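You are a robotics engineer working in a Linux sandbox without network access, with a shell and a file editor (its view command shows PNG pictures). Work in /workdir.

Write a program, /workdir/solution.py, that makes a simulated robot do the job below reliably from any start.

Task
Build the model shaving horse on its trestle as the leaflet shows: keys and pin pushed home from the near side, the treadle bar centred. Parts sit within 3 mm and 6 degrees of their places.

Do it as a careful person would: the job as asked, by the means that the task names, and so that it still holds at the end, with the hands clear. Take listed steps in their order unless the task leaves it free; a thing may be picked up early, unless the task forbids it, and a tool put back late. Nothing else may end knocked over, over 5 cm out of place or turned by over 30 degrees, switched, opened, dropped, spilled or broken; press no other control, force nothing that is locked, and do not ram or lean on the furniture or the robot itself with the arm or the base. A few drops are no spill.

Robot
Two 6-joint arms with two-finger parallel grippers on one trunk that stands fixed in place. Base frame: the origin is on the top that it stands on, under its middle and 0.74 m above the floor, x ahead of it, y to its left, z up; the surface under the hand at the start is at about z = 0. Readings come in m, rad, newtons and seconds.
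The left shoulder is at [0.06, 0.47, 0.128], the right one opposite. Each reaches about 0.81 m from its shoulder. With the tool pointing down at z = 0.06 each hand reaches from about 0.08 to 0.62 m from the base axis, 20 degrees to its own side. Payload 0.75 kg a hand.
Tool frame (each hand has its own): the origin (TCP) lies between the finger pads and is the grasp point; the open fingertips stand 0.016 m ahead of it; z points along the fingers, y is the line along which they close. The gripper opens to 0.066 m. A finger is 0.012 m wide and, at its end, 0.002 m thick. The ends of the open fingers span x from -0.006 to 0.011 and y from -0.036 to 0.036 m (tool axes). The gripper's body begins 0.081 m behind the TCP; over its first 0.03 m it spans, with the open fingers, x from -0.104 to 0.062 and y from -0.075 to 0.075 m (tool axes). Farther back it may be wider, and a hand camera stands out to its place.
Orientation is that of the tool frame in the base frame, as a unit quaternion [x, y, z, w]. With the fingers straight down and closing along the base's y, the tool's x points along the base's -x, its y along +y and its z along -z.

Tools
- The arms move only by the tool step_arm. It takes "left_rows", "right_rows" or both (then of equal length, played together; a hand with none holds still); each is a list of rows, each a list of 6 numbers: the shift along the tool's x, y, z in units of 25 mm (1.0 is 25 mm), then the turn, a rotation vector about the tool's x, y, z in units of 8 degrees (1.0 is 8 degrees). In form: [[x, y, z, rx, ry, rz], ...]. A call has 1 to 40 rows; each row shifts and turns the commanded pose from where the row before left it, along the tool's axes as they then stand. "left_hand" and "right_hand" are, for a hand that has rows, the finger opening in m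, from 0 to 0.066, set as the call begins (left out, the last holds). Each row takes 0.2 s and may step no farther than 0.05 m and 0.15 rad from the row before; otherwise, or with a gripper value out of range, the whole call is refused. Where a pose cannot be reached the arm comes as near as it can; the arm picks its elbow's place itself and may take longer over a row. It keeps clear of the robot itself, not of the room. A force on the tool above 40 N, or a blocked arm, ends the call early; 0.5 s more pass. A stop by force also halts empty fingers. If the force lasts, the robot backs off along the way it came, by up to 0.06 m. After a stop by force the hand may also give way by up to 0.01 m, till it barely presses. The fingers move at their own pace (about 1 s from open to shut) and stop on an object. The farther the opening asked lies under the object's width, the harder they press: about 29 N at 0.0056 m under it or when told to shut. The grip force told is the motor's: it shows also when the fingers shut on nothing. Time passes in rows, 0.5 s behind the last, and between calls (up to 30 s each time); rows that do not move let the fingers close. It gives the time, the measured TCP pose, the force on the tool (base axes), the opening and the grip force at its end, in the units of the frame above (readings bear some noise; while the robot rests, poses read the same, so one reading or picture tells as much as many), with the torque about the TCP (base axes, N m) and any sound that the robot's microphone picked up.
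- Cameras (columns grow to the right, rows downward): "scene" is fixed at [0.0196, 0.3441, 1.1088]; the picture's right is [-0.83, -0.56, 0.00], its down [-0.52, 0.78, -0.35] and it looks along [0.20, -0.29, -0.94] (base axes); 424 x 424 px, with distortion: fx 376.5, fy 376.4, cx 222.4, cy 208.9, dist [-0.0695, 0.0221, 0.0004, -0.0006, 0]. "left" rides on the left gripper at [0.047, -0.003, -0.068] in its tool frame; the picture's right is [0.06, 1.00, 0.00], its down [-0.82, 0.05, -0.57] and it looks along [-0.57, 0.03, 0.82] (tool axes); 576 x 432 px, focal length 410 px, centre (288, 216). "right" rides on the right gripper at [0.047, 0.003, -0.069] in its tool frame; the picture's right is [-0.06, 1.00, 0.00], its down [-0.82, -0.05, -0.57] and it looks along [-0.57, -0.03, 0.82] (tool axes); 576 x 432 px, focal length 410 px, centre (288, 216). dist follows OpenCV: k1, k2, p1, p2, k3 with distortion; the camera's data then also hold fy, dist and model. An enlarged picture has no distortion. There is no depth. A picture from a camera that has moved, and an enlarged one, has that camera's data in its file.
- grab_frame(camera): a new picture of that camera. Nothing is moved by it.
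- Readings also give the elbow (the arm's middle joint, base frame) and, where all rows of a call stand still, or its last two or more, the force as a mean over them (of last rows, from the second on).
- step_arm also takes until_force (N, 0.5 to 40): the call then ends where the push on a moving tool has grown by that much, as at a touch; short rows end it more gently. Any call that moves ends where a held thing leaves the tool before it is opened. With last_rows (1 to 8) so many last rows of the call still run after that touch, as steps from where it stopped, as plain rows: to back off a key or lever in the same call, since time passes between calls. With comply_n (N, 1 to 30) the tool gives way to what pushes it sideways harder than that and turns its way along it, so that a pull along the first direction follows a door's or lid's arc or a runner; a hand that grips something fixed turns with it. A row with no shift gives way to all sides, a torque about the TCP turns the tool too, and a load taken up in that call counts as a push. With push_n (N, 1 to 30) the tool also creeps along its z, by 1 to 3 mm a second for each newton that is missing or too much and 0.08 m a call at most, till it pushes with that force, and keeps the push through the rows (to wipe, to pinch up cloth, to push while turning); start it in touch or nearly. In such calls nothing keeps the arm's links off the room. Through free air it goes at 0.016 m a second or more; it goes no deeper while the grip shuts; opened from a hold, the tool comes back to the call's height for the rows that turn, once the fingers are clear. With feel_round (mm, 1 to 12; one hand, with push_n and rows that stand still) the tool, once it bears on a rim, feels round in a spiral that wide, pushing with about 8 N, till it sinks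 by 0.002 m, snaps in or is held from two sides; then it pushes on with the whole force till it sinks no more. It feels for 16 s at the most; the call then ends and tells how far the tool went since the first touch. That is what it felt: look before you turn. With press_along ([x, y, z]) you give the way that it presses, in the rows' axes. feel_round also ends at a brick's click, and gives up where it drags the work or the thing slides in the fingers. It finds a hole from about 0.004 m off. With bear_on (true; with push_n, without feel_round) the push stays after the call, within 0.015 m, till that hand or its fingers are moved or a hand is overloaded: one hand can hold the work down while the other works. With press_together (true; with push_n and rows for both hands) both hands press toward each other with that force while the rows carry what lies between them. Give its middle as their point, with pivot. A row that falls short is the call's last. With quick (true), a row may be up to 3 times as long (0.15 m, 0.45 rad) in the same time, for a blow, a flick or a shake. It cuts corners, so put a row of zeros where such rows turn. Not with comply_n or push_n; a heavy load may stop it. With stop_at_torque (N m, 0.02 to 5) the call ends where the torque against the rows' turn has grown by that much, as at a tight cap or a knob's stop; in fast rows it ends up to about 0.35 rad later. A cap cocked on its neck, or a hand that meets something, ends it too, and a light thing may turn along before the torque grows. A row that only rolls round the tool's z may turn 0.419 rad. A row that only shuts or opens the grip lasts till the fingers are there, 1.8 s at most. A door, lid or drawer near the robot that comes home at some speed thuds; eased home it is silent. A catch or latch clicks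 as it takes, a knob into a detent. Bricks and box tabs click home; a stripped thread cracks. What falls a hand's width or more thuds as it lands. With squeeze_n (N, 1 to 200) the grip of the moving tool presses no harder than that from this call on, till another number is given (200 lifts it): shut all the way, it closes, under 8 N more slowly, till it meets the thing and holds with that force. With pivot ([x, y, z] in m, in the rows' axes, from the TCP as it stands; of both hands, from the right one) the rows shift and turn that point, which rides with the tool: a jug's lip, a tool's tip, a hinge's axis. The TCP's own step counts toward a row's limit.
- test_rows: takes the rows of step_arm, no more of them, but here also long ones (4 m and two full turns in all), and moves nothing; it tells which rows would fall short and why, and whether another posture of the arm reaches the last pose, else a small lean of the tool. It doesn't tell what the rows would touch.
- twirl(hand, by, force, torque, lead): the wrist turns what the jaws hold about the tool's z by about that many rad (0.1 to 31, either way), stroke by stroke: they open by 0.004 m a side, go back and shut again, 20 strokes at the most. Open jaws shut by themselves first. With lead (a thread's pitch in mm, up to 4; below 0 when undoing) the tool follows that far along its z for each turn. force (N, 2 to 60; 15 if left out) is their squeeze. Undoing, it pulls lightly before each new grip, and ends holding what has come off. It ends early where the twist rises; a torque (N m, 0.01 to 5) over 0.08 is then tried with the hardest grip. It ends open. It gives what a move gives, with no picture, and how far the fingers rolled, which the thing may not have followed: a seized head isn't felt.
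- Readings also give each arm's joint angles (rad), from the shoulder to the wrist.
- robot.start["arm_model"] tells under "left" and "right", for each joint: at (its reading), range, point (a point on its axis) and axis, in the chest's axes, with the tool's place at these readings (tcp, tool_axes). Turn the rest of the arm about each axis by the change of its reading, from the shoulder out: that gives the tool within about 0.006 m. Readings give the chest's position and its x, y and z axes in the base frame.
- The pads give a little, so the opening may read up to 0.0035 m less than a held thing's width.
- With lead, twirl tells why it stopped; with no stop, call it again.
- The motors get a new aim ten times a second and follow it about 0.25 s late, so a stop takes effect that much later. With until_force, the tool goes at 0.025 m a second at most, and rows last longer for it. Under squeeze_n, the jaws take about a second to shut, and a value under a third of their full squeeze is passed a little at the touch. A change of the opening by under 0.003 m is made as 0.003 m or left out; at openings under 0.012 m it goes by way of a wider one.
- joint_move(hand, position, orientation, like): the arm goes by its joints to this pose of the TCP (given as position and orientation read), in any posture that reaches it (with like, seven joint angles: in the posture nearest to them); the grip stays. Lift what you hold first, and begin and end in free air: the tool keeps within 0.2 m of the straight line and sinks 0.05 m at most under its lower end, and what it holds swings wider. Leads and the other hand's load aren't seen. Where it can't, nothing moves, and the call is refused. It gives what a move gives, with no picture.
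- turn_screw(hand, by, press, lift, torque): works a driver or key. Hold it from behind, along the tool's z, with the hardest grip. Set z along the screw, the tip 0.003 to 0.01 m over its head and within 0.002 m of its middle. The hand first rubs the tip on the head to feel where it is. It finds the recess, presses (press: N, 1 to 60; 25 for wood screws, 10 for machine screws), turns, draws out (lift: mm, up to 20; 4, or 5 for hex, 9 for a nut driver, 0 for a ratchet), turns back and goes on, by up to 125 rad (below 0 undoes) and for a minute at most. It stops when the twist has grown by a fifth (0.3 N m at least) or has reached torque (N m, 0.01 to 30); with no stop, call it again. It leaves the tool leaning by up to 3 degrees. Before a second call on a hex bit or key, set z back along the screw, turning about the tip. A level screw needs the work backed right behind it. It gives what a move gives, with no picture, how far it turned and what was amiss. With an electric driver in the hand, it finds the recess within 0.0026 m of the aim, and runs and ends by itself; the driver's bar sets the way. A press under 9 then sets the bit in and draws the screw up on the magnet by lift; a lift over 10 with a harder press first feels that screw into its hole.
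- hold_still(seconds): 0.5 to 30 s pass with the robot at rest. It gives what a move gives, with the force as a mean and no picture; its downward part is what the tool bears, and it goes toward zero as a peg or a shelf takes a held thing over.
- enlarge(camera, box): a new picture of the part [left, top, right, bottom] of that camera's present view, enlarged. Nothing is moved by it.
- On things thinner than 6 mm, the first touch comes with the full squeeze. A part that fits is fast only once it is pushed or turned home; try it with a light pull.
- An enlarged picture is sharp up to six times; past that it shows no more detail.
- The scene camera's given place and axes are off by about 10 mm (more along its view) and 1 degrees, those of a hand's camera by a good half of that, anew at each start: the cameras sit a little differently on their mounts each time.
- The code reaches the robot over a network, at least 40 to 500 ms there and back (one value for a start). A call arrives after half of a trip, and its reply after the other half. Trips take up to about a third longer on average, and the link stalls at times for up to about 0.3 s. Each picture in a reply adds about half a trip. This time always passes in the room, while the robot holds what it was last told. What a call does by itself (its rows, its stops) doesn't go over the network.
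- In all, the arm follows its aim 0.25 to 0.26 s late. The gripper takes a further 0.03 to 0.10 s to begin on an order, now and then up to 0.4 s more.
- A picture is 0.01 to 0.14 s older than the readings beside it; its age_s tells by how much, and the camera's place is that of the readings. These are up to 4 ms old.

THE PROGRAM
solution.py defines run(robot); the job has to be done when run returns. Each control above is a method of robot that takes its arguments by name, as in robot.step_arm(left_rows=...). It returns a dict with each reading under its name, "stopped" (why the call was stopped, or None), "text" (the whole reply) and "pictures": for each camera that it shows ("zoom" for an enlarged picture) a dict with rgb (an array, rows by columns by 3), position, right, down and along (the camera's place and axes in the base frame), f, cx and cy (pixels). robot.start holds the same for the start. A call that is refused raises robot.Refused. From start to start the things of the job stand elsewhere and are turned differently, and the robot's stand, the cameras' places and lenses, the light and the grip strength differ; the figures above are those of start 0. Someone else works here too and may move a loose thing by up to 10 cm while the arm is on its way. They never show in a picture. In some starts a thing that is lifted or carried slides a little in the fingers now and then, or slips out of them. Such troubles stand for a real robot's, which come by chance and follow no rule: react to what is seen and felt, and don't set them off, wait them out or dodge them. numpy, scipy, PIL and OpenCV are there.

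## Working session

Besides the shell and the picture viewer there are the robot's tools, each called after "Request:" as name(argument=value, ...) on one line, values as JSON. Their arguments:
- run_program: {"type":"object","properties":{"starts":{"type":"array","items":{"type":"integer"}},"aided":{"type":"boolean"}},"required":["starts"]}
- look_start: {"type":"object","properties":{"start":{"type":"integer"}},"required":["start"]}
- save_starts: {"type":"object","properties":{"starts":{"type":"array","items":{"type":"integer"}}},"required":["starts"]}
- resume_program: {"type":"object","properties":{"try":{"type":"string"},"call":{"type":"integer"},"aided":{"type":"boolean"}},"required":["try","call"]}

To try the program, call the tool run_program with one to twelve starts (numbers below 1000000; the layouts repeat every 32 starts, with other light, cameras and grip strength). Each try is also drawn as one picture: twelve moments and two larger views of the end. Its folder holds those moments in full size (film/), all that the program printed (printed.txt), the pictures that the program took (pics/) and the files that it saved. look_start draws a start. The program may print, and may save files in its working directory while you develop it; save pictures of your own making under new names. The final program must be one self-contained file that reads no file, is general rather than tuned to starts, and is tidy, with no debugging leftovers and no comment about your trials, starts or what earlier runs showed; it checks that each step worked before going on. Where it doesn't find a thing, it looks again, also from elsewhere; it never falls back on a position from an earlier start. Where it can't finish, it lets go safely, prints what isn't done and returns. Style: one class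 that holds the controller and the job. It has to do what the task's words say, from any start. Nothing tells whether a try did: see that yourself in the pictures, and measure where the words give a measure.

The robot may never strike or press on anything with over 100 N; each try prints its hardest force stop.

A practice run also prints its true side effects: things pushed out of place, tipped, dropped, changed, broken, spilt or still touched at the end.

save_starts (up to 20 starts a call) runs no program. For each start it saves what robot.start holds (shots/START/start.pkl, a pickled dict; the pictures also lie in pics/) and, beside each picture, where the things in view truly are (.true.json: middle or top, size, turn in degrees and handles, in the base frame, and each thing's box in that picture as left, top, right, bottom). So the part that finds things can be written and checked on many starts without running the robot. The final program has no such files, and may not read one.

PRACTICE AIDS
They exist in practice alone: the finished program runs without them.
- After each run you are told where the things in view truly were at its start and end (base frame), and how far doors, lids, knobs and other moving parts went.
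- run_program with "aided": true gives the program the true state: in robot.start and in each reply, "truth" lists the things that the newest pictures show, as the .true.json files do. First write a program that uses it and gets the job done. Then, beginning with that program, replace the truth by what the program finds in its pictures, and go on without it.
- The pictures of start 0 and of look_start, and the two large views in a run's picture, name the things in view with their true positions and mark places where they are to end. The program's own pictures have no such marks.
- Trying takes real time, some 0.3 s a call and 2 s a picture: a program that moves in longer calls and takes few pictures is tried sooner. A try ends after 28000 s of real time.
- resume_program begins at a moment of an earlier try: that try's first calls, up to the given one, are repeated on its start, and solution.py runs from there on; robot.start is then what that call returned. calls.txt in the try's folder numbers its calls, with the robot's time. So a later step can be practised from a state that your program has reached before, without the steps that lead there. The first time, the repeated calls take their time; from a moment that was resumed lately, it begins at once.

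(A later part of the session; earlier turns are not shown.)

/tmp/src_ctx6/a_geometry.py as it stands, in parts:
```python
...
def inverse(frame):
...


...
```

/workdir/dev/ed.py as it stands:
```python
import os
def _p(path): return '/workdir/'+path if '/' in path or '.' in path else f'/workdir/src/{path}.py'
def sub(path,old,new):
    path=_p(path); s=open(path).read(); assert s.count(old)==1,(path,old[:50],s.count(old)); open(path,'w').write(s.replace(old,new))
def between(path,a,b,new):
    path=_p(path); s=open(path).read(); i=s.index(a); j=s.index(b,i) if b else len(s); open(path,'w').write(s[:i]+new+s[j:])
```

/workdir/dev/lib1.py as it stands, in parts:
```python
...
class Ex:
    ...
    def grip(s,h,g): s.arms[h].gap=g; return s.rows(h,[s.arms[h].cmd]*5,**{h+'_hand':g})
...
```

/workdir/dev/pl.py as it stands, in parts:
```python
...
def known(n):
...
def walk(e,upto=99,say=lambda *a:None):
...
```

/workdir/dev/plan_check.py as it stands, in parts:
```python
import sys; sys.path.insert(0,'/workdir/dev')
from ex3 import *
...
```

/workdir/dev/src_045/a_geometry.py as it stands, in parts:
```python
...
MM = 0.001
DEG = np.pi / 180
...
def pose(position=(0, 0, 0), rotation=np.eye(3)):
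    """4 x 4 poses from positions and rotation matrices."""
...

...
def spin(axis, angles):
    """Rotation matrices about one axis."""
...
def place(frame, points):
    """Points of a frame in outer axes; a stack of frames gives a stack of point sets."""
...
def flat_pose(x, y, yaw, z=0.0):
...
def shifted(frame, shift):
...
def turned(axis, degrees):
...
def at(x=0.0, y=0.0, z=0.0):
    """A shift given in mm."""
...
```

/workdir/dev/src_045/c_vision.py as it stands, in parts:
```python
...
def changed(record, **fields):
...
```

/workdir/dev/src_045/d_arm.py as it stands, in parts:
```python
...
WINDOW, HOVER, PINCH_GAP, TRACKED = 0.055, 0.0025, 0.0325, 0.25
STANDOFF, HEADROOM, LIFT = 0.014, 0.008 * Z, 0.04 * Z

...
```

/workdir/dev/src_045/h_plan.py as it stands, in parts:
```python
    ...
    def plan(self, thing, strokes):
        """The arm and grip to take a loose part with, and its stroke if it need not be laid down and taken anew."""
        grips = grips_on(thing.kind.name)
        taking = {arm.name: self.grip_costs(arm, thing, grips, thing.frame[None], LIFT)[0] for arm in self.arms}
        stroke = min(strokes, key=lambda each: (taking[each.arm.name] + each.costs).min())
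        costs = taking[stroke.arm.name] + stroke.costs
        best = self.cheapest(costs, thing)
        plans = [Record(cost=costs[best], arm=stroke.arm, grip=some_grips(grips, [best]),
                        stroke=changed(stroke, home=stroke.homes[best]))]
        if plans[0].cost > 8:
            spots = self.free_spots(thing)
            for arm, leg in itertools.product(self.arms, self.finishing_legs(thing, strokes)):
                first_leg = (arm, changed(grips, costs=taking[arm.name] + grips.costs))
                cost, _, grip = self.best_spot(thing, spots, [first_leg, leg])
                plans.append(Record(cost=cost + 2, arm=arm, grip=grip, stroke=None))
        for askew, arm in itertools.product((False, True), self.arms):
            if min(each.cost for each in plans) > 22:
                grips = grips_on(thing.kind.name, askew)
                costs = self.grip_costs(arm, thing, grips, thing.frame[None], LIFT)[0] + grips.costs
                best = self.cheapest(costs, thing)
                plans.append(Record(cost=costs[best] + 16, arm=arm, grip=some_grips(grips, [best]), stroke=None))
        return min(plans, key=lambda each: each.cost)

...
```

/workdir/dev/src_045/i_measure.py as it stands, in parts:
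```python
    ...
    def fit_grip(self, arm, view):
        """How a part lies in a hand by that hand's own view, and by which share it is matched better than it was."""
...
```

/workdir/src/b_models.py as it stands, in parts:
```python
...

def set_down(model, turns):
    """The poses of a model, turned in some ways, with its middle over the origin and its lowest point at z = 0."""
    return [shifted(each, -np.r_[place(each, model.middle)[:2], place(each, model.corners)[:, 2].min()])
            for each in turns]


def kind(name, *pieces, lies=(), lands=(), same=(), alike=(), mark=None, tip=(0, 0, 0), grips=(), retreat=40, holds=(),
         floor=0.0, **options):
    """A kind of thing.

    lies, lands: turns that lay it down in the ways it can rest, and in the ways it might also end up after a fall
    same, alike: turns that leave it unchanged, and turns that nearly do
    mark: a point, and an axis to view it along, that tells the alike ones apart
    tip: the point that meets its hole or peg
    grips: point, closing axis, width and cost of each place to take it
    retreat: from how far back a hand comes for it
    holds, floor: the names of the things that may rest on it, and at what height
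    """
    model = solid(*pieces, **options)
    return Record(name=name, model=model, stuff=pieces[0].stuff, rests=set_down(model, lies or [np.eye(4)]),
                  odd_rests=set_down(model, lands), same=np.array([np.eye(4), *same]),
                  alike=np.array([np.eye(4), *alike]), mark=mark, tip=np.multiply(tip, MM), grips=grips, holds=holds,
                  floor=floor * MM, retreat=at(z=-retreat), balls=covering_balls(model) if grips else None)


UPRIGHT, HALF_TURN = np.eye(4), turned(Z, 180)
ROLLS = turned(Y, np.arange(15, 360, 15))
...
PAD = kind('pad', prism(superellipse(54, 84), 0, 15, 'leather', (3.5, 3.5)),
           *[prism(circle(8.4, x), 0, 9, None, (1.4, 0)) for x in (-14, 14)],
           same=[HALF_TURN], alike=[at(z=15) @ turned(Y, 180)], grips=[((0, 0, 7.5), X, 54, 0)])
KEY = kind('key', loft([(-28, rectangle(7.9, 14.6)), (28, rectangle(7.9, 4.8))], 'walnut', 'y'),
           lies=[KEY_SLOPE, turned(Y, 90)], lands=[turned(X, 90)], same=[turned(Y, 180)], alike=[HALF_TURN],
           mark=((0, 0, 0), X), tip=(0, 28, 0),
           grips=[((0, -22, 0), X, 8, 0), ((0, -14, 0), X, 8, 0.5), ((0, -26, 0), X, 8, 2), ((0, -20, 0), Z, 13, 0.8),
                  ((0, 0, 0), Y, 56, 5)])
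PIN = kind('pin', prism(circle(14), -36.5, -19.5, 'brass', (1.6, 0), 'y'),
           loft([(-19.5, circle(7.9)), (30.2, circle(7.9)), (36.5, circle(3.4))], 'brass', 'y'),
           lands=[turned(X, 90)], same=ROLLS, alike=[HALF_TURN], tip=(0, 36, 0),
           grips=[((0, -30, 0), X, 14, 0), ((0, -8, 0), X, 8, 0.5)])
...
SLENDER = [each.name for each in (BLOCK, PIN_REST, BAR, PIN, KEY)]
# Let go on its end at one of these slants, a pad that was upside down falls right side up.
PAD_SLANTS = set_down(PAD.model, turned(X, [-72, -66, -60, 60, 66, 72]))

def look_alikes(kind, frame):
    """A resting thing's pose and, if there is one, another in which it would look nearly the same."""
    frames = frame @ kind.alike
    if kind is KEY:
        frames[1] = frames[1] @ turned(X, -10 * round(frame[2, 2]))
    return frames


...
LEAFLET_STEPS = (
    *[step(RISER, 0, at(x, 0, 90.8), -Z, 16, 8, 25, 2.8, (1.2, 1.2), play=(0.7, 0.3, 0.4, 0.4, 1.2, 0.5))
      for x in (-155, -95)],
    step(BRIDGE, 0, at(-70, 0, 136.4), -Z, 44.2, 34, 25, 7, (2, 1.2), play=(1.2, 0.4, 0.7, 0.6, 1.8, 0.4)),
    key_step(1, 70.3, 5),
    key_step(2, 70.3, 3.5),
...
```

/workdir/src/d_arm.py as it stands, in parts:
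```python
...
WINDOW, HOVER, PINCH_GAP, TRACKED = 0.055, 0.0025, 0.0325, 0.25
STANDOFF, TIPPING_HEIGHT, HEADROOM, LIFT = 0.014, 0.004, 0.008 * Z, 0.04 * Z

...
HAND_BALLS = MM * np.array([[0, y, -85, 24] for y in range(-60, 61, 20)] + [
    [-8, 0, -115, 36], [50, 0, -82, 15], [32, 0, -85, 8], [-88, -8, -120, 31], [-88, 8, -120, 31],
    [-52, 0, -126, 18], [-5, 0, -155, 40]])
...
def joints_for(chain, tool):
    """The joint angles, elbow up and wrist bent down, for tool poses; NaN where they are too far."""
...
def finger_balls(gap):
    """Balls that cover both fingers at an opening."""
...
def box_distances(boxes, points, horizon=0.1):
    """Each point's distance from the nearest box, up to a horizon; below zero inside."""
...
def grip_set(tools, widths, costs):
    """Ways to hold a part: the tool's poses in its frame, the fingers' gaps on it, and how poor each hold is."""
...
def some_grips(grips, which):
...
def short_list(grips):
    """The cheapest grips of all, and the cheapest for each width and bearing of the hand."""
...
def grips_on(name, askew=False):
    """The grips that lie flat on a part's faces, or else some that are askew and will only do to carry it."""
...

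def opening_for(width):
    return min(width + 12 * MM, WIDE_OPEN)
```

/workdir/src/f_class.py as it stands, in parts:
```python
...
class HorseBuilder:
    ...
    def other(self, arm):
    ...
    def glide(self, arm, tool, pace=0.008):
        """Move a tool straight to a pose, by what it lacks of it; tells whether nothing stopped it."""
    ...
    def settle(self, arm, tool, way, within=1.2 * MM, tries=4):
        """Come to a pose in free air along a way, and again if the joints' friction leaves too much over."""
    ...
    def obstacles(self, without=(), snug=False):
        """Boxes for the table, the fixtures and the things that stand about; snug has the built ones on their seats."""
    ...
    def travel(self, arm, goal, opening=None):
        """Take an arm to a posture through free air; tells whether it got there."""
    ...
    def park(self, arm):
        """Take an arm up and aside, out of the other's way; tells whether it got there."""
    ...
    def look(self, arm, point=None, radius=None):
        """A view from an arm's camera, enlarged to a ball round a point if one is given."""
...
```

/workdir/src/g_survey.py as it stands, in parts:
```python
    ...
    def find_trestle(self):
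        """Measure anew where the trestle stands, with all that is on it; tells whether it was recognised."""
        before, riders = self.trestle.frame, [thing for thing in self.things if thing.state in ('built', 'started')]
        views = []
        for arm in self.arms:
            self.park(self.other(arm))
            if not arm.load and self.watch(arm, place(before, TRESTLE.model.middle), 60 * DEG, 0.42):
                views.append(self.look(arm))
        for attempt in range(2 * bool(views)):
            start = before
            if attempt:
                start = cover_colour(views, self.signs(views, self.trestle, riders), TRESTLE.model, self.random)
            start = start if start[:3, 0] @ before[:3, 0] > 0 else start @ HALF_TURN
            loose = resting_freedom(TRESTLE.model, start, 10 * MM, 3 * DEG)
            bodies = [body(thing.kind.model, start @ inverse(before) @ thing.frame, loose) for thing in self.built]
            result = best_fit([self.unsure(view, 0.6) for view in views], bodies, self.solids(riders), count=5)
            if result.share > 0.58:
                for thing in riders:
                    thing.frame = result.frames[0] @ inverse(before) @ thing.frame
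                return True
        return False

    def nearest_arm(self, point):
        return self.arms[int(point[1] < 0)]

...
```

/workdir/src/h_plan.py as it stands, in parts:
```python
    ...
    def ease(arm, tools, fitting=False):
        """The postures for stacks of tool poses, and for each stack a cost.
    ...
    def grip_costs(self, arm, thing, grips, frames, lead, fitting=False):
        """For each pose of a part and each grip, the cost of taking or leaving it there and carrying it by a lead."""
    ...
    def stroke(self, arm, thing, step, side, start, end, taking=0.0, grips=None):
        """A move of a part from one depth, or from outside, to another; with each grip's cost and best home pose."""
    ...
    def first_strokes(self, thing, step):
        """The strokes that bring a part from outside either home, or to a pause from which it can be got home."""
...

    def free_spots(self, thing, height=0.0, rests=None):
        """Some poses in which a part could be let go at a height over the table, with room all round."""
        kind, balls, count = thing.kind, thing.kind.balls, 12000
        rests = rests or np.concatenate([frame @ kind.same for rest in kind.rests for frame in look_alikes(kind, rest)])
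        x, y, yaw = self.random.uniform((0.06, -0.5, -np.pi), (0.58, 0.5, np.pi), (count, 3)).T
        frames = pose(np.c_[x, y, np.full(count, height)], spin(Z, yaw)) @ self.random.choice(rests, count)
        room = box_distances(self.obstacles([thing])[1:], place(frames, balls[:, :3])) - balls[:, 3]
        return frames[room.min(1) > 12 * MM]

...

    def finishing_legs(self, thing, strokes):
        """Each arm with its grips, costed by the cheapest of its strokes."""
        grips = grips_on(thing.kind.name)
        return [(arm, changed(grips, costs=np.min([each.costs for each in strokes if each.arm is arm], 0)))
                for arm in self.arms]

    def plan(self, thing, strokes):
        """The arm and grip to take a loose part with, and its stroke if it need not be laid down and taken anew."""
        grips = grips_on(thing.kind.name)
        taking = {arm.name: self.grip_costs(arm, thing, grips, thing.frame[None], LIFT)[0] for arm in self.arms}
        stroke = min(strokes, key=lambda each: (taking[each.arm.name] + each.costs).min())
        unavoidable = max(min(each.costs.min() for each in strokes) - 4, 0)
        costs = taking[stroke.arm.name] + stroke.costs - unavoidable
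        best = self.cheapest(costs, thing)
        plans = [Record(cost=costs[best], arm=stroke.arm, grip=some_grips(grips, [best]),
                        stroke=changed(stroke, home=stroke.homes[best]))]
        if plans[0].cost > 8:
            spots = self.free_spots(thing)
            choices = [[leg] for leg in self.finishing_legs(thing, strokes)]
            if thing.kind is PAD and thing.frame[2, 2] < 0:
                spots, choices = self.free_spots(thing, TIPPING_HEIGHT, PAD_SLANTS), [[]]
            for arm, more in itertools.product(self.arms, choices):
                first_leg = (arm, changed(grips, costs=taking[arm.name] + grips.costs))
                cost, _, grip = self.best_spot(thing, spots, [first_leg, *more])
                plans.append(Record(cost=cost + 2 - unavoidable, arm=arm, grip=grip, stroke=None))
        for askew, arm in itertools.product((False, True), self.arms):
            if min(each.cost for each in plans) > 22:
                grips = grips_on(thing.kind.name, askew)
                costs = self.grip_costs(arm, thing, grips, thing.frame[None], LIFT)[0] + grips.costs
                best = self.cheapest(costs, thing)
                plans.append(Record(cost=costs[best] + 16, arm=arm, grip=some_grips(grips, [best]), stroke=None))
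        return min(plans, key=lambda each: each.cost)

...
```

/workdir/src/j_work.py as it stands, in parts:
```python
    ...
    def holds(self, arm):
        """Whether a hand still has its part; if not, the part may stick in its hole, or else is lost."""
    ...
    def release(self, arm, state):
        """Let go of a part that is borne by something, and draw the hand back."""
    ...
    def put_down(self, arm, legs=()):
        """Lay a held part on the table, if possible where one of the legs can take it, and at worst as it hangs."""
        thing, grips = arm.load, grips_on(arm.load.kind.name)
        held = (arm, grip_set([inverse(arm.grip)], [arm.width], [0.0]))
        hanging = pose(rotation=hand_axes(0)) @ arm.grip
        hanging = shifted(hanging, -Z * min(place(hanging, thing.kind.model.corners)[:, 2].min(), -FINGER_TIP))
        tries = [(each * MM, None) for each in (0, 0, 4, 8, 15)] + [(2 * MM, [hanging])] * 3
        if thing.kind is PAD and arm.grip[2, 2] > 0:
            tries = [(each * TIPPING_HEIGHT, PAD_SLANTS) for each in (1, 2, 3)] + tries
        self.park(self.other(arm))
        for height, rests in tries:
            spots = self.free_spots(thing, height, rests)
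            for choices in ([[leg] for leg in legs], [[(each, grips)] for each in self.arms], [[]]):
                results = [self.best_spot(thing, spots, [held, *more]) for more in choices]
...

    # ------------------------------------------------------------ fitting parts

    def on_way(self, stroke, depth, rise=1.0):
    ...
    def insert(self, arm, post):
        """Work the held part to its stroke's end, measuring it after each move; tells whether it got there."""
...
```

```bash
cd /workdir && cat > /tmp/t4.py <<'E'
import sys; sys.path.insert(0,'/workdir/dev')
from ed import *
between('b_models','def set_down(','def kind(','''def set_down(model, turn):
    """The pose of a turned model with its middle over the origin and its lowest point at z = 0."""
    return shifted(turn, -np.r_[place(turn, model.middle)[:2], place(turn, model.corners)[:, 2].min()])


def toppling(model, slant, rest):
    """The poses of a model as it is let go at a slant just over the table, and when it has tipped over its low edge."""
    slant, rest = set_down(model, slant), set_down(model, rest)
    foot = model.corners[place(slant, model.corners)[:, 2].argmin()]
    return shifted(slant, 4 * MM * Z), shifted(rest, (place(slant, foot) - place(rest, foot)) * [1, 1, 0])


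''')
sub('b_models','''def kind(name, *pieces, lies=(), lands=(), same=(), alike=(), mark=None, tip=(0, 0, 0), grips=(), retreat=40, holds=(),
         floor=0.0, **options):''','''def kind(name, *pieces, lies=(), lands=(), topples=(), same=(), alike=(), mark=None, tip=(0, 0, 0), grips=(),
         retreat=40, holds=(), floor=0.0, **options):''')
sub('b_models','''    same, alike: turns that leave''','''    topples: pairs of turns, a slant at which to let it go and the way it will then rest
    same, alike: turns that leave''')
sub('b_models','''    return Record(name=name, model=model, stuff=pieces[0].stuff, rests=set_down(model, lies or [np.eye(4)]),
                  odd_rests=set_down(model, lands), same=np.array([np.eye(4), *same]),
''','''    rests, odd_rests = ([set_down(model, turn) for turn in turns] for turns in (lies or [np.eye(4)], lands))
    return Record(name=name, model=model, stuff=pieces[0].stuff, rests=rests, odd_rests=odd_rests,
                  falls=[toppling(model, *turns) for turns in topples], same=np.array([np.eye(4), *same]),
''')
sub('b_models','''           same=[HALF_TURN], alike=[at(z=15) @ turned(Y, 180)], grips=[((0, 0, 7.5), X, 54, 0)])''',
'''           topples=[(slant, UPRIGHT) for slant in turned(X, [-72, -66, -60, 60, 66, 72])],
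           same=[HALF_TURN], alike=[at(z=15) @ turned(Y, 180)], grips=[((0, 0, 7.5), X, 54, 0)])''')
sub('b_models','''           mark=((0, 0, 0), X), tip=(0, 28, 0),
''','''           topples=[turned(Y, [side * slant, side * 90]) for side in (-1, 1) for slant in (46, 50)],
           mark=((0, 0, 0), X), tip=(0, 28, 0),
''')
sub('b_models','''(0, -20, 0), Z, 13, 0.8),
                  ((0, 0, 0), Y, 56, 5)])''','''(0, -20, 0), Z, 13, 0.8)])''')
between('b_models','# Let go on its end at one of these slants','\n\ndef look_alikes','')
sub('d_arm','STANDOFF, TIPPING_HEIGHT, HEADROOM, LIFT = 0.014, 0.004, 0.008 * Z, 0.04 * Z','STANDOFF, HEADROOM, LIFT = 0.014, 0.008 * Z, 0.04 * Z')
between('h_plan','    def free_spots(','    def finishing_legs(','''    def free_spots(self, thing, height=0.0, ways=()):
        """Some pairs of poses with room all round: of a part as it is let go at a height, and as it then rests."""
        kind, balls, count = thing.kind, thing.kind.balls, 12000
        usual = [(frame, frame) for rest in kind.rests for frame in look_alikes(kind, rest)] + kind.falls
        ways = ways or np.concatenate([np.array(usual) @ same for same in kind.same])
        x, y, yaw = self.random.uniform((0.06, -0.5, -np.pi), (0.58, 0.5, np.pi), (count, 3)).T
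        spots = pose(np.c_[x, y, np.zeros(count)], spin(Z, yaw))[:, None] @ self.random.choice(ways, count)
        spots[:, 0, 2, 3] += height
        room = box_distances(self.obstacles([thing])[1:], place(spots, balls[:, :3])) - balls[:, 3]
        return spots[room.min((1, 2)) > 12 * MM]

    def best_spot(self, thing, spots, legs):
        """The cost, poses and first grip of the spot that is cheapest for the legs: an arm and grips to leave a part
        there and, if given, an arm and grips to take it again."""
        legs, rough = [(arm, short_list(grips)) for arm, grips in legs], 4 * toppled(spots)
        for stage, (arm, grips) in enumerate(legs):
            tools = spots[:, stage, None] @ grips.tools
            costs = np.full(tools.shape[:2], np.inf)
            level = (tools[..., 2, 2] < -0.3) & (place(tools, finger_balls(0.02)[:6, :3])[..., 2].min(-1) > -3 * MM)
            costs[level] = self.ease(arm, tools[level][None])[1]
            rough = rough + (costs + grips.costs).min(1, initial=np.inf)
            spots, rough = spots[np.isfinite(rough)], rough[np.isfinite(rough)]
        if not len(spots):
            return np.inf, None, None
        spots = spots[np.argsort(rough + self.random.uniform(0, 0.8, len(rough)))[:150]]
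        tables = [self.grip_costs(arm, thing, grips, spots[:, stage], LIFT) + grips.costs
                  for stage, (arm, grips) in enumerate(legs)]
        totals = sum(table.min(1) for table in tables) + 4 * toppled(spots)
        best = totals.argmin()
        return totals[best], spots[best], some_grips(legs[0][1], [tables[0][best].argmin()])

''')
sub('h_plan','''            choices = [[leg] for leg in self.finishing_legs(thing, strokes)]
            if thing.kind is PAD and thing.frame[2, 2] < 0:
                spots, choices = self.free_spots(thing, TIPPING_HEIGHT, PAD_SLANTS), [[]]
            for arm, more in itertools.product(self.arms, choices):
''','''            for arm, leg in itertools.product(self.arms, self.finishing_legs(thing, strokes)):
''')
sub('h_plan','[first_leg, *more]','[first_leg, leg]')
sub('d_arm','def opening_for(width):','''def toppled(spots):
    """By how much a part falls over between the two poses of each spot."""
    return length(spots[..., 0, 2, :3] - spots[..., 1, 2, :3], axis=-1)


def opening_for(width):''')
between('j_work','        tries = [(each * MM, None)','\n    # ------------------------------------------------------------ fitting parts','''        self.park(self.other(arm))
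        for height, ways in [*[(each * MM, ()) for each in (0, 0, 4, 8, 15)], *[(2 * MM, [(hanging, hanging)])] * 3]:
            spots = self.free_spots(thing, height, ways)
            for choices in ([[leg] for leg in legs], [[(each, grips)] for each in self.arms], [[]]):
                results = [self.best_spot(thing, spots, [held, *more]) for more in choices]
                cost, spot, _ = min([(np.inf, None, None), *results], key=lambda result: result[0])
                if np.isfinite(cost):
                    break
            above = None if spot is None else joints_for(arm.chain, shifted(spot[0], LIFT) @ inverse(arm.grip))
            if above is not None and self.travel(arm, above) and self.holds(arm):
                arm.grip = self.fit_grip(arm, self.look(arm))[0]
                self.settle(arm, shifted(spot[0], 10 * MM * Z) @ inverse(arm.grip), -Z, 2.5 * MM)
                self.glide(arm, shifted(spot[0], -4 * MM * Z) @ inverse(arm.grip), 3 * MM)
                if self.holds(arm):
                    self.release(arm, 'lost' if ways or toppled(spot) else 'loose')
                    thing.frame = shifted(spot[1], (thing.frame - spot[0])[:3, 3] * [1, 1, 0])
            if not self.holds(arm):
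                return
''')
E
python3 /tmp/t4.py && cat > /tmp/q.py <<'E'
import sys; sys.path.insert(0,'/workdir/dev')
from pl import *
np.set_printoptions(precision=2,suppress=True)
def loop(e,th,fin):
  for it in range(4):
    t0=time.time(); p=e.plan(th,fin); print('plan',round(p.cost,1),p.arm.name,p.stroke and p.stroke.end, p.grip.tools[0][:3,3]*1000,(th.frame@p.grip.tools[0])[:3,2],p.grip.widths*1000,f'{time.time()-t0:.0f}s')
    if p.stroke: break
    held=(p.arm,grip_set(p.grip.tools,p.grip.widths,[0.0])); spots=e.free_spots(th)
    for choices in ([[leg] for leg in e.finishing_legs(th,fin)],[[(a,grips_on(th.kind.name))] for a in e.arms],[[]]):
        rs=[e.best_spot(th,spots,[held,*m]) for m in choices]; c,spot,_=min(rs,key=lambda r:r[0])
        if np.isfinite(c): break
    if spot is None: print('   no spot'); break
    print('  ',[float(round(r[0],1)) for r in rs],spot[0,:3,3],spot[1,:3,3],spot[0,2,:3],spot[1,2,:3],(spot[0]@p.grip.tools[0])[:3,2]); th.frame=spot[1]
if __name__=='__main__':
    e=known(31); walk(e,9); st=LEAFLET_STEPS[9]
    th=[t for t in e.things if t.kind is KEY and t.state=='loose'][0]
    th.frame=flat_pose(0.452,-0.467,61*DEG)@KEY.rests[0]
    fin=e.first_strokes(th,st)
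    for s in fin:
        if s.arm.name=='left': s.costs=s.costs+np.inf
    loop(e,th,fin)
    e=known(5); walk(e,9); th=[t for t in e.things if t.kind is KEY and t.state=='loose'][0]
    print('standing key'); th.frame=flat_pose(0.42,-0.1,1)@KEY.odd_rests[0]; loop(e,th,e.first_strokes(th,st))
    e=known(5); walk(e,6); th=[t for t in e.things if t.kind is PIN][0]
    print('standing pin'); th.frame=flat_pose(0.42,-0.1,1)@PIN.odd_rests[0]; loop(e,th,e.first_strokes(th,LEAFLET_STEPS[6]))
    e=known(5); walk(e,11); th=[t for t in e.things if t.kind is PAD][0]; fin=e.first_strokes(th,LEAFLET_STEPS[11])
    for x,y,a in ((0.42,-0.13,0.5),(0.22,-0.17,2),(0.4,-0.3,1)):
        print('pad'); th.frame=flat_pose(x,y,a)@PAD.alike[1]; loop(e,th,fin)
E
OMP_NUM_THREADS=1 timeout 500 python3 /tmp/q.py
```

```text
plan 13.5 right None [  0. -22.  13.] [ 0.08 -0.04 -1.  ] [8.] 2s
   [inf, 15.6] [ 0.3  -0.37  0.01] [ 0.3  -0.37  0.  ] [0.72 0.   0.69] [1. 0. 0.] [-0.52  0.5  -0.69]
plan 6.5 right 0.015 [ 11.26 -26.5    0.  ] [-0.35 -0.36 -0.87] [13.] 0s
standing key
plan 17.0 right None [ 0. -7. -0.] [ 0. -0. -1.] [8.] 1s
   no spot
standing pin
plan 16.9 right None [ 0. -1. -0.] [ 0. -0. -1.] [8.] 1s
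   no spot
pad
plan 17.2 right None [ -0.23 -10.41 -10.44] [-0.27  0.42 -0.87] [55.] 3s
   [0.4] [ 0.41 -0.35  0.01] [ 0.41 -0.35  0.01] [-0.  0. -1.] [-0.  0. -1.] [-0.11  0.49 -0.87]
plan 10.5 right None [ 0.   -7.42  0.08] [-0.11  0.7  -0.71] [54.] 6s
   [inf, 7.0] [ 0.4  -0.45  0.04] [ 0.4  -0.43  0.  ] [ 0.   -0.91  0.41] [0. 0. 1.] [-0.17 -0.92 -0.36]
plan 1.6 right 0.0 [ 0.   0.  20.5] [ 0.  0. -1.] [54.] 0s
pad
plan 17.6 right None [ 0.    3.36 -5.06] [ 0.24  0.11 -0.97] [54.] 3s
   [0.5] [ 0.37 -0.38  0.01] [ 0.37 -0.38  0.01] [-0.  0. -1.] [-0.  0. -1.] [-0.23 -0.12 -0.97]
plan 17.1 right None [ 0.  -0.  -5.5] [ 0. -0. -1.] [54.] 6s
   [0.4] [ 0.48 -0.48  0.01] [ 0.48 -0.48  0.01] [ 0.  0. -1.] [ 0.  0. -1.] [ 0. -0. -1.]
plan 17.1 right None [ 0.  -0.  -5.5] [ 0. -0. -1.] [54.] 4s
   [0.4] [ 0.41 -0.3   0.01] [ 0.41 -0.3   0.01] [-0.  0. -1.] [-0.  0. -1.] [ 0. -0. -1.]
plan 17.1 right None [ 0.  -0.  -5.5] [ 0. -0. -1.] [54.] 4s
   [0.4] [ 0.43 -0.25  0.01] [ 0.43 -0.25  0.01] [ 0.  0. -1.] [ 0.  0. -1.] [ 0. -0. -1.]
pad
plan 17.1 right None [ 0.  -0.  -5.5] [-0.  0. -1.] [54.] 4s
   [0.4] [ 0.43 -0.27  0.01] [ 0.43 -0.27  0.01] [ 0.  0. -1.] [ 0.  0. -1.] [-0. -0. -1.]
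plan 17.1 right None [ 0.  -0.  -5.5] [-0. -0. -1.] [54.] 3s
   [0.4] [ 0.47 -0.47  0.01] [ 0.47 -0.47  0.01] [ 0.  0. -1.] [ 0.  0. -1.] [-0. -0. -1.]
plan 11.4 right None [ 0.   10.31 -0.41] [ 0.77 -0.18 -0.61] [54.] 5s
   [inf, 7.0] [ 0.43 -0.33  0.04] [ 0.42 -0.35  0.  ] [-0.    0.95  0.31] [0. 0. 1.] [ 0.29  0.77 -0.57]
plan 1.6 right 0.0 [ 0.   0.  20.5] [ 0.  0. -1.] [54.] 0s
```

```bash
cd /workdir && cat > /tmp/q4.py <<'E'
import sys; sys.path.insert(0,'/workdir/dev')
from pl import *
np.set_printoptions(precision=2,suppress=True)
e=known(5); walk(e,9); th=[t for t in e.things if t.kind is KEY and t.state=='loose'][0]
th.frame=flat_pose(0.42,-0.1,1)@KEY.odd_rests[0]; g=grips_on('key'); a=e.arms[1]
print(th.frame)
t=e.grip_costs(a,th,g,th.frame[None],LIFT)[0]
for i in np.flatnonzero(np.isfinite(t))[::6]:
    T=th.frame@g.tools[i]
    print(g.widths[i]*1000,g.tools[i][:3,3]*1000,'z',T[:3,2],'x up',round(T[2,0],2),round(t[i],1))
spots=e.free_spots(th)
fl=(a,changed(g,costs=t+g.costs))
print(e.best_spot(th,spots,[fl])[0], len(short_list(fl[1]).costs), np.isfinite(t).sum())
for i in np.flatnonzero(np.isfinite(t))[::6]:
    print(round(e.best_spot(th,spots[:1500],[(a,grip_set(g.tools[[i]],g.widths[[i]],[0.]))])[0],1),end=' ')
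E
OMP_NUM_THREADS=1 timeout 500 python3 /tmp/q4.py
```

```text
[[ 0.54 -0.    0.84  0.42]
 [ 0.84  0.   -0.54 -0.1 ]
 [ 0.    1.    0.    0.03]
 [ 0.    0.    0.    1.  ]]
8.0 [  0.   -11.59  -1.37] z [ 0.11 -0.07 -0.99] x up -0.13 2.7
8.0 [  0.   -11.86   2.72] z [-0.22  0.14 -0.97] x up -0.26 2.2
8.0 [ 0.   -7.06  0.91] z [-0.11  0.07 -0.99] x up 0.13 2.9
8.0 [ 0.   -1.11  1.7 ] z [-0.11  0.07 -0.99] x up 0.13 0.4
8.0 [ 0.   -4.91  5.25] z [-0.42  0.27 -0.87] x up -0.5 1.6
13.000000000000002 [ 2.72 -9.86  0.  ] z [-0.14 -0.22 -0.97] x up 0.26 1.4
inf 36 36
inf inf inf inf inf inf 
```

```bash
cd /workdir && python3 - <<'E'
import sys; sys.path.insert(0,'/workdir/dev')
from ed import *
sub('h_plan','''        for stage, (arm, grips) in enumerate(legs):
            tools = spots[:, stage, None] @ grips.tools
            costs = np.full(tools.shape[:2], np.inf)
            level = (tools[..., 2, 2] < -0.3) & (place(tools, finger_balls(0.02)[:6, :3])[..., 2].min(-1) > -3 * MM)
''','''        balls = np.r_[HAND_BALLS[[0, 6, 8, 10]], finger_balls(0.02)[:6]]
        for stage, (arm, grips) in enumerate(legs):
            tools = spots[:, stage, None] @ grips.tools
            costs = np.full(tools.shape[:2], np.inf)
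            lowest = (tools[..., 2, :3] @ balls[:, :3].T - balls[:, 3]).min(-1) + tools[..., 2, 3]
            level = (tools[..., 2, 2] < -0.3) & (lowest > -3 * MM)
''')
E
cat > /tmp/q5.py <<'E'
import sys; sys.path.insert(0,'/workdir/dev'); sys.path.insert(0,'/tmp')
from q import *
name=sys.argv[1]; k={'key':9,'pin':6,'pad':11}[name]
e=known(int(sys.argv[2])); walk(e,k); st=LEAFLET_STEPS[k]; th=[t for t in e.things if t.kind is st.kind and t.state=='loose'][0]; fin=e.first_strokes(th,st)
rest=PAD.alike[1] if name=='pad' else th.kind.odd_rests[0]
S=e.free_spots(th,0,[(rest,rest)]); S=S[(length(S[:,0,:2,3]-[0.36,0],axis=1)<0.25)]
for s in S[:5]:
    print('---',s[0,:3,3]); th.frame=s[0]; loop(e,th,fin)
E
for a in "key 5" "pin 5" "pad 5" "pad 12"; do (OMP_NUM_THREADS=1 timeout 500 python3 /tmp/q5.py $a > "/tmp/q5_${a// /_}.txt" 2>&1 &) ; done; sleep 100; tail -n 40 /tmp/q5_*.txt | cut -c1-150
```

```text
==> /tmp/q5_key_5.txt <==
--- [0.38 0.23 0.03]
plan 17.0 left None [ 0.   -7.06 -0.91] [ 0.04 -0.13 -0.99] [8.] 5s
   no spot
--- [ 0.22 -0.08  0.03]
plan 20.2 left None [ 0.  -9.5  0. ] [ 0.  0. -1.] [13.] 5s
   no spot
--- [ 0.42 -0.11  0.03]
plan 17.1 right None [ 0.   -7.24 -1.81] [-0.19  0.17 -0.97] [8.] 2s
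   no spot
--- [0.44 0.03 0.03]
plan 17.5 left None [ 0.   -7.06  0.91] [ 0.12  0.05 -0.99] [8.] 2s
   no spot
--- [0.28 0.23 0.03]
plan 17.1 left None [ 0.   -7.24 -1.81] [ 0.25 -0.06 -0.97] [8.] 5s
   no spot

==> /tmp/q5_pad_12.txt <==
--- [ 0.22 -0.08  0.01]
plan 13.0 left None [ 0.   -7.91 -2.81] [ 0.11 -0.6  -0.79] [54.] 8s
   [inf, 7.9] [ 0.21 -0.06  0.04] [ 0.22 -0.03  0.  ] [ 0.   -0.95  0.31] [0. 0. 1.] [-0.22 -0.92 -0.33]
plan 2.0 right 0.0 [ 0.   0.  20.5] [ 0.  0. -1.] [54.] 0s
--- [ 0.24 -0.07  0.01]
plan 15.9 right None [ 0.   10.31 -0.41] [ 0.17  0.78 -0.61] [54.] 13s
   [inf, 7.0] [ 0.42 -0.26  0.04] [ 0.43 -0.29  0.  ] [-0.    0.95  0.31] [0. 0. 1.] [-0.13  0.81 -0.57]
plan 1.6 right 0.0 [ 0.   0.  20.5] [-0.  0. -1.] [54.] 0s
--- [0.21 0.09 0.01]
plan 11.0 right None [ 0.   -6.39 -0.83] [-0.2   0.57 -0.79] [54.] 7s
   [inf, 7.4] [ 0.45 -0.31  0.04] [ 0.45 -0.33  0.  ] [ 0.   -0.95  0.31] [0. 0. 1.] [ 0.14  0.93 -0.33]
plan 1.6 right 0.0 [ 0.   0.  20.5] [-0. -0. -1.] [54.] 0s
--- [ 0.15 -0.11  0.01]
plan 10.5 right None [0.   7.42 0.08] [-0.27  0.65 -0.71] [54.] 8s
   [inf, 7.0] [ 0.4  -0.49  0.04] [ 0.4  -0.47  0.  ] [0.   0.91 0.41] [0. 0. 1.] [-0.31 -0.88 -0.36]
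plan 1.6 right 0.0 [ 0.   0.  20.5] [-0. -0. -1.] [54.] 0s
--- [0.14 0.09 0.01]
plan 17.6 left None [ 0.   -6.5  -3.76] [-0.47  0.17 -0.87] [54.] 4s
   [0.7] [0.51 0.22 0.01] [0.51 0.22 0.01] [ 0.  0. -1.] [ 0.  0. -1.] [ 0.02 -0.5  -0.87]
plan 13.4 left None [ 0.   -7.91 -2.81] [ 0.02 -0.61 -0.79] [54.] 4s
   [inf, 7.9] [ 0.21 -0.09  0.04] [ 0.21 -0.07  0.  ] [ 0.   -0.95  0.31] [0. 0. 1.] [-0.21 -0.92 -0.33]
plan 1.9 right 0.0 [ 0.   0.  20.5] [ 0.  0. -1.] [54.] 0s

==> /tmp/q5_pad_5.txt <==
--- [0.48 0.06 0.01]
plan 17.3 left None [ 0.   -3.36 -5.06] [ 0.25  0.06 -0.97] [54.] 7s
   [0.5] [0.46 0.38 0.01] [0.46 0.38 0.01] [-0.  0. -1.] [-0.  0. -1.] [ 0.03  0.26 -0.97]
plan 11.6 left None [ 0.   -7.42  0.08] [ 0.08  0.7  -0.71] [54.] 8s
   [inf, 9.7] [ 0.16 -0.19  0.04] [ 0.16 -0.17  0.  ] [ 0.   -0.91  0.41] [0. 0. 1.] [-0.28 -0.89 -0.36]
plan 2.0 right 0.0 [ 0.   0.  20.5] [ 0.  0. -1.] [54.] 0s
--- [0.57 0.09 0.01]
plan 19.4 left None [  3.93 -15.43  -5.39] [ 0.64 -0.04 -0.77] [61.] 3s
   [1.0] [0.51 0.49 0.01] [0.51 0.49 0.01] [ 0.  0. -1.] [ 0.  0. -1.] [ 0.13  0.62 -0.77]
plan 12.0 left None [ 0.   -7.42  0.08] [-0.2   0.68 -0.71] [54.] 3s
   [inf, 8.0] [0.45 0.04 0.04] [0.47 0.06 0.  ] [ 0.   -0.91  0.41] [0. 0. 1.] [-0.47 -0.8  -0.36]
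plan 2.4 right 0.0 [ 0.    6.5  18.76] [ 0.25  0.43 -0.87] [54.] 0s
--- [ 0.15 -0.11  0.01]
plan 11.2 right None [ 0.    6.39 -0.83] [-0.23  0.56 -0.79] [54.] 7s
   [inf, 7.4] [ 0.37 -0.35  0.04] [ 0.38 -0.37  0.  ] [0.   0.95 0.31] [0. 0. 1.] [-0.42  0.84 -0.33]
plan 1.6 right 0.0 [ 0.   0.  20.5] [-0.  0. -1.] [54.] 0s
--- [0.53 0.08 0.01]
plan 12.1 left None [ 0.   -7.42  0.08] [ 0.18 -0.68 -0.71] [54.] 4s
   [inf, 9.9] [0.45 0.07 0.04] [0.45 0.09 0.  ] [ 0.   -0.91  0.41] [0. 0. 1.] [-0.32 -0.88 -0.36]
plan 4.4 right 0.0 [ 0.    7.91 17.81] [ 0.21  0.57 -0.79] [54.] 0s
--- [0.14 0.09 0.01]
plan 17.6 left None [ 0.   -4.97 -4.51] [-0.36  0.13 -0.92] [54.] 4s
   [0.5] [0.46 0.33 0.01] [0.46 0.33 0.01] [ 0.  0. -1.] [ 0.  0. -1.] [-0.12 -0.36 -0.92]
plan 12.0 left None [ 0.   -8.33  1.11] [-0.25 -0.75 -0.61] [54.] 4s
   [inf, 9.1] [ 0.43 -0.03  0.04] [ 0.44 -0.    0.  ] [ 0.   -0.95  0.31] [0. 0. 1.] [-0.19 -0.8  -0.57]
plan 3.5 right 0.0 [ 0.    1.7  20.39] [ 0.03  0.13 -0.99] [54.] 0s

==> /tmp/q5_pin_5.txt <==
--- [0.38 0.23 0.04]
plan 7.0 left None [ 0.    1.19 -9.19] [ 0.19 -0.68 -0.71] [8.] 6s
   [3.2, 5.0] [0.48 0.29 0.01] [0.48 0.29 0.01] [-0.  0. -1.] [-0.  0. -1.] [-0.17 -0.69 -0.71]
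plan 2.2 left 0.0 [  0.   -31.7  -12.89] [ 0.03  0.13 -0.99] [14.] 0s
--- [ 0.22 -0.08  0.04]
plan 12.8 left None [0.   2.31 7.91] [ 0.11 -0.6  -0.79] [8.] 5s
   [3.3, inf] [0.51 0.41 0.01] [0.51 0.41 0.01] [0. 0. 1.] [0. 0. 1.] [ 0.36  0.7  -0.61]
plan 2.2 left 0.0 [  0.   -31.7   12.89] [-0.06 -0.12 -0.99] [14.] 0s
--- [ 0.42 -0.11  0.04]
plan 16.9 right None [ 0.   -1.06 -0.91] [-0.1   0.09 -0.99] [8.] 2s
   no spot
--- [0.44 0.03 0.04]
plan 17.4 left None [ 0.   -1.06  0.91] [ 0.12  0.05 -0.99] [8.] 1s
   no spot
--- [0.28 0.23 0.04]
plan 7.5 left None [  0.   -19.69  -7.91] [ 0.59 -0.15 -0.79] [14.] 4s
   [3.3, inf] [0.45 0.42 0.01] [0.45 0.42 0.01] [-0.  0. -1.] [-0.  0. -1.] [-0.12  0.78 -0.61]
plan 2.2 left 0.0 [  0.   -31.7  -12.89] [ 0.02 -0.13 -0.99] [14.] 0s
```

```bash
cd /workdir && python3 - <<'E'
import sys; sys.path.insert(0,'/workdir/dev')
from ed import *
sub('b_models','''           topples=[turned(Y, [side * slant, side * 90]) for side in (-1, 1) for slant in (46, 50)],
''','''           topples=[turned(X, [55, -5]), *[turned(Y, [slant, np.sign(slant) * 90]) for slant in (-50, -46, 46, 50)]],
''')
sub('b_models','''           lands=[turned(X, 90)], same=ROLLS, alike=[HALF_TURN], tip=(0, 36, 0),''','''           lands=[turned(X, 90)], topples=[turned(X, [55, 0])], same=ROLLS, alike=[HALF_TURN], tip=(0, 36, 0),''')
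E
for a in "key 5" "pin 5"; do (OMP_NUM_THREADS=1 timeout 500 python3 /tmp/q5.py $a > "/tmp/q5_${a// /_}.txt" 2>&1 &) ; done; sleep 50; tail -n 40 /tmp/q5_key*.txt /tmp/q5_pin*.txt | cut -c1-150
```

```text
==> /tmp/q5_key_5.txt <==
--- [0.38 0.23 0.03]
plan 17.0 left None [ 0.   -7.06 -0.91] [ 0.04 -0.13 -0.99] [8.] 3s
   [7.4, inf] [0.48 0.32 0.03] [0.48 0.33 0.  ] [-0.    0.82 -0.57] [-0.   -0.09 -1.  ] [-0.11 -0.45 -0.89]
plan 3.0 left 0.0 [  0.   -25.36 -12.56] [ 0.04  0.17 -0.98] [8.] 0s
--- [ 0.22 -0.08  0.03]
plan 13.7 left None [ 0. -7.  0.] [ 0.  0. -1.] [13.] 3s
   [7.5, inf] [0.47 0.39 0.03] [0.47 0.37 0.  ] [-0.    0.82 -0.57] [-0.   -0.09 -1.  ] [ 0.18  0.55 -0.82]
plan 3.0 left 0.0 [  0.   -25.36 -12.56] [-0.05 -0.17 -0.98] [8.] 0s
--- [ 0.42 -0.11  0.03]
plan 11.7 right None [ 0.   -1.11 -1.7 ] [-0.1   0.09 -0.99] [8.] 1s
   [8.9, inf] [0.48 0.12 0.03] [0.47 0.1  0.  ] [0.   0.82 0.57] [ 0.   -0.09  1.  ] [ 0.24  0.63 -0.74]
plan 3.0 left 0.0 [  0.   -25.36  12.56] [-0.06 -0.16 -0.98] [8.] 0s
--- [0.44 0.03 0.03]
plan 10.8 left None [ 0.   -7.06  0.91] [ 0.12  0.05 -0.99] [8.] 3s
   [7.4, inf] [0.44 0.45 0.03] [0.44 0.43 0.  ] [0.   0.82 0.57] [ 0.   -0.09  1.  ] [ 0.16  0.43 -0.89]
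plan 3.0 left 0.0 [  0.   -25.36  12.56] [-0.06 -0.16 -0.98] [8.] 0s
--- [0.28 0.23 0.03]
plan 10.4 left None [ 0.   -7.24 -1.81] [ 0.25 -0.06 -0.97] [8.] 2s
   [7.3, inf] [0.46 0.41 0.03] [0.46 0.43 0.  ] [-0.    0.82 -0.57] [-0.   -0.09 -1.  ] [-0.02 -0.34 -0.94]
plan 3.0 left 0.0 [  0.   -25.36 -12.56] [ 0.01  0.17 -0.98] [8.] 0s

==> /tmp/q5_pin_5.txt <==
--- [0.38 0.23 0.04]
plan 7.0 left None [ 0.    1.19 -9.19] [ 0.19 -0.68 -0.71] [8.] 3s
   [3.2, 4.7] [0.51 0.39 0.01] [0.51 0.39 0.01] [-0.  0. -1.] [-0.  0. -1.] [ 0.1  -0.7  -0.71]
plan 2.2 left 0.0 [  0.   -31.7  -12.89] [-0.02  0.13 -0.99] [14.] 0s
--- [ 0.22 -0.08  0.04]
plan 12.8 left None [0.   2.31 7.91] [ 0.11 -0.6  -0.79] [8.] 3s
   [3.3, 8.3] [0.5  0.46 0.01] [0.5  0.46 0.01] [0. 0. 1.] [0. 0. 1.] [ 0.02  0.79 -0.61]
plan 2.2 left 0.0 [  0.   -31.7   12.89] [-0.   -0.13 -0.99] [14.] 0s
--- [ 0.42 -0.11  0.04]
plan 9.3 right None [ 0.   -1.53 -2.68] [-0.29  0.25 -0.92] [8.] 2s
   [7.8, 6.3] [ 0.42 -0.3   0.04] [ 0.43 -0.29  0.01] [-0.    0.82 -0.57] [-0.  0. -1.] [-0.12 -0.18 -0.98]
plan 2.4 right 0.0 [  0.   -31.7  -12.89] [ 0.07  0.11 -0.99] [14.] 0s
--- [0.44 0.03 0.04]
plan 9.6 left None [ 0.   -1.06  0.91] [ 0.12  0.05 -0.99] [8.] 3s
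   [6.3, 10.6] [0.47 0.4  0.04] [0.46 0.38 0.01] [0.   0.82 0.57] [0. 0. 1.] [ 0.3   0.35 -0.89]
plan 2.2 left 0.0 [  0.   -31.7   12.89] [-0.09 -0.1  -0.99] [14.] 0s
--- [0.28 0.23 0.04]
plan 7.5 left None [  0.   -19.69  -7.91] [ 0.59 -0.15 -0.79] [14.] 3s
   [3.3, 10.7] [0.47 0.48 0.01] [0.47 0.48 0.01] [-0.  0. -1.] [-0.  0. -1.] [ 0.29  0.74 -0.61]
plan 2.2 left 0.0 [  0.   -31.7  -12.89] [-0.05 -0.12 -0.99] [14.] 0s
```

```bash
cd /workdir && for d in runs/04[0-4]* runs/03[5-9]*; do n=${d##*start}; [ -f $d/log.txt ] && echo "$d L$((n%32)) $(grep -E 'checkpoint.*(key|pad)' $d/log.txt | awk '{print $5":"$6}' | tail -3 | tr '\n' ' ')"; done; awk 'length>120{print FILENAME": "FNR}' src/*.py
```

```text
runs/040_start217 L25 1118:pad 1200:key 1220:key 
runs/041_start196 L4 1594:pad 1656:pad 1757:key 
runs/042_start229 L5 1107:pad 1187:key 1204:key 
runs/042_start230 L6 1220:pad 1323:key 1341:key 
runs/042_start232 L8 1130:pad 1212:key 1229:key 
runs/042_start233 L9 1066:pad 1099:pad 1188:key 
runs/042_start235 L11 1977:key 2072:key 2169:key 
runs/042_start236 L12 1190:pad 1273:key 1310:key 
runs/042_start239 L15 1227:pad 1311:key 1328:key 
runs/042_start240 L16 1000:key 1033:key 1110:key 
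runs/044_start241 L17 1237:pad 1316:key 1333:key 
runs/044_start244 L20 1148:pad 1234:key 1253:key 
runs/044_start245 L21 1132:pad 1218:key 1239:key 
runs/044_start246 L22 1065:pad 1098:pad 1181:key 
runs/044_start247 L23 1100:pad 1133:pad 1219:key 
runs/044_start260 L4 1262:pad 1349:key 1393:key 
runs/044_start267 L11 1163:pad 1251:key 1293:key 
runs/044_start272 L16 1317:pad 1400:key 1417:key 
runs/035_start102 L6 564:key 589:key 611:key 
runs/035_start103 L7 1674:key 1748:pad 1889:key 
runs/035_start106 L10 595:key 627:key 746:key 
runs/035_start133 L5 722:key 1346:key 1376:key 
runs/036_start128 L0 1165:pad 1251:key 1268:key 
runs/036_start130 L2 1065:key 1143:pad 1222:key 
runs/036_start135 L7 1239:pad 1321:key 1338:key 
runs/036_start138 L10 396:key 428:key 492:key 
runs/036_start139 L11 
runs/036_start141 L13 1085:key 1108:key 1132:key 
runs/036_start142 L14 1008:key 1083:pad 1170:key 
runs/036_start143 L15 
runs/037_start152 L24 1154:pad 1243:key 1260:key 
runs/037_start153 L25 560:key 996:key 1115:key 
runs/037_start154 L26 1261:key 1300:key 1343:key 
runs/037_start155 L27 421:key 459:key 544:key 
runs/037_start156 L28 982:key 1058:pad 1142:key 
runs/037_start157 L29 1433:key 1454:key 1595:key 
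runs/037_start158 L30 383:key 414:key 478:key 
runs/037_start159 L31 1167:key 1182:key 1196:key 
runs/038_start164 L4 
runs/038_start178 L18 1081:key 1159:pad 1242:key 
runs/038_start179 L19 
runs/038_start180 L20 1264:key 1295:key 1324:key 
runs/038_start185 L25 
runs/038_start187 L27 1257:pad 1342:key 1361:key 
runs/038_start190 L30 1344:pad 1426:key 1443:key 
runs/038_start191 L31 977:key 988:key 999:key 
runs/039_start193 L1 1091:pad 1128:pad 1213:key 
runs/039_start195 L3 1132:pad 1218:key 1235:key 
runs/039_start196 L4 1323:key 1347:key 1369:key 
runs/039_start202 L10 1242:pad 1323:key 1345:key 
runs/039_start205 L13 1419:pad 1499:key 1518:key 
runs/039_start211 L19 1289:pad 1369:key 1386:key 
runs/039_start217 L25 469:key 880:key 957:key 
runs/039_start223 L31 1185:key 1354:pad 1443:key 
```

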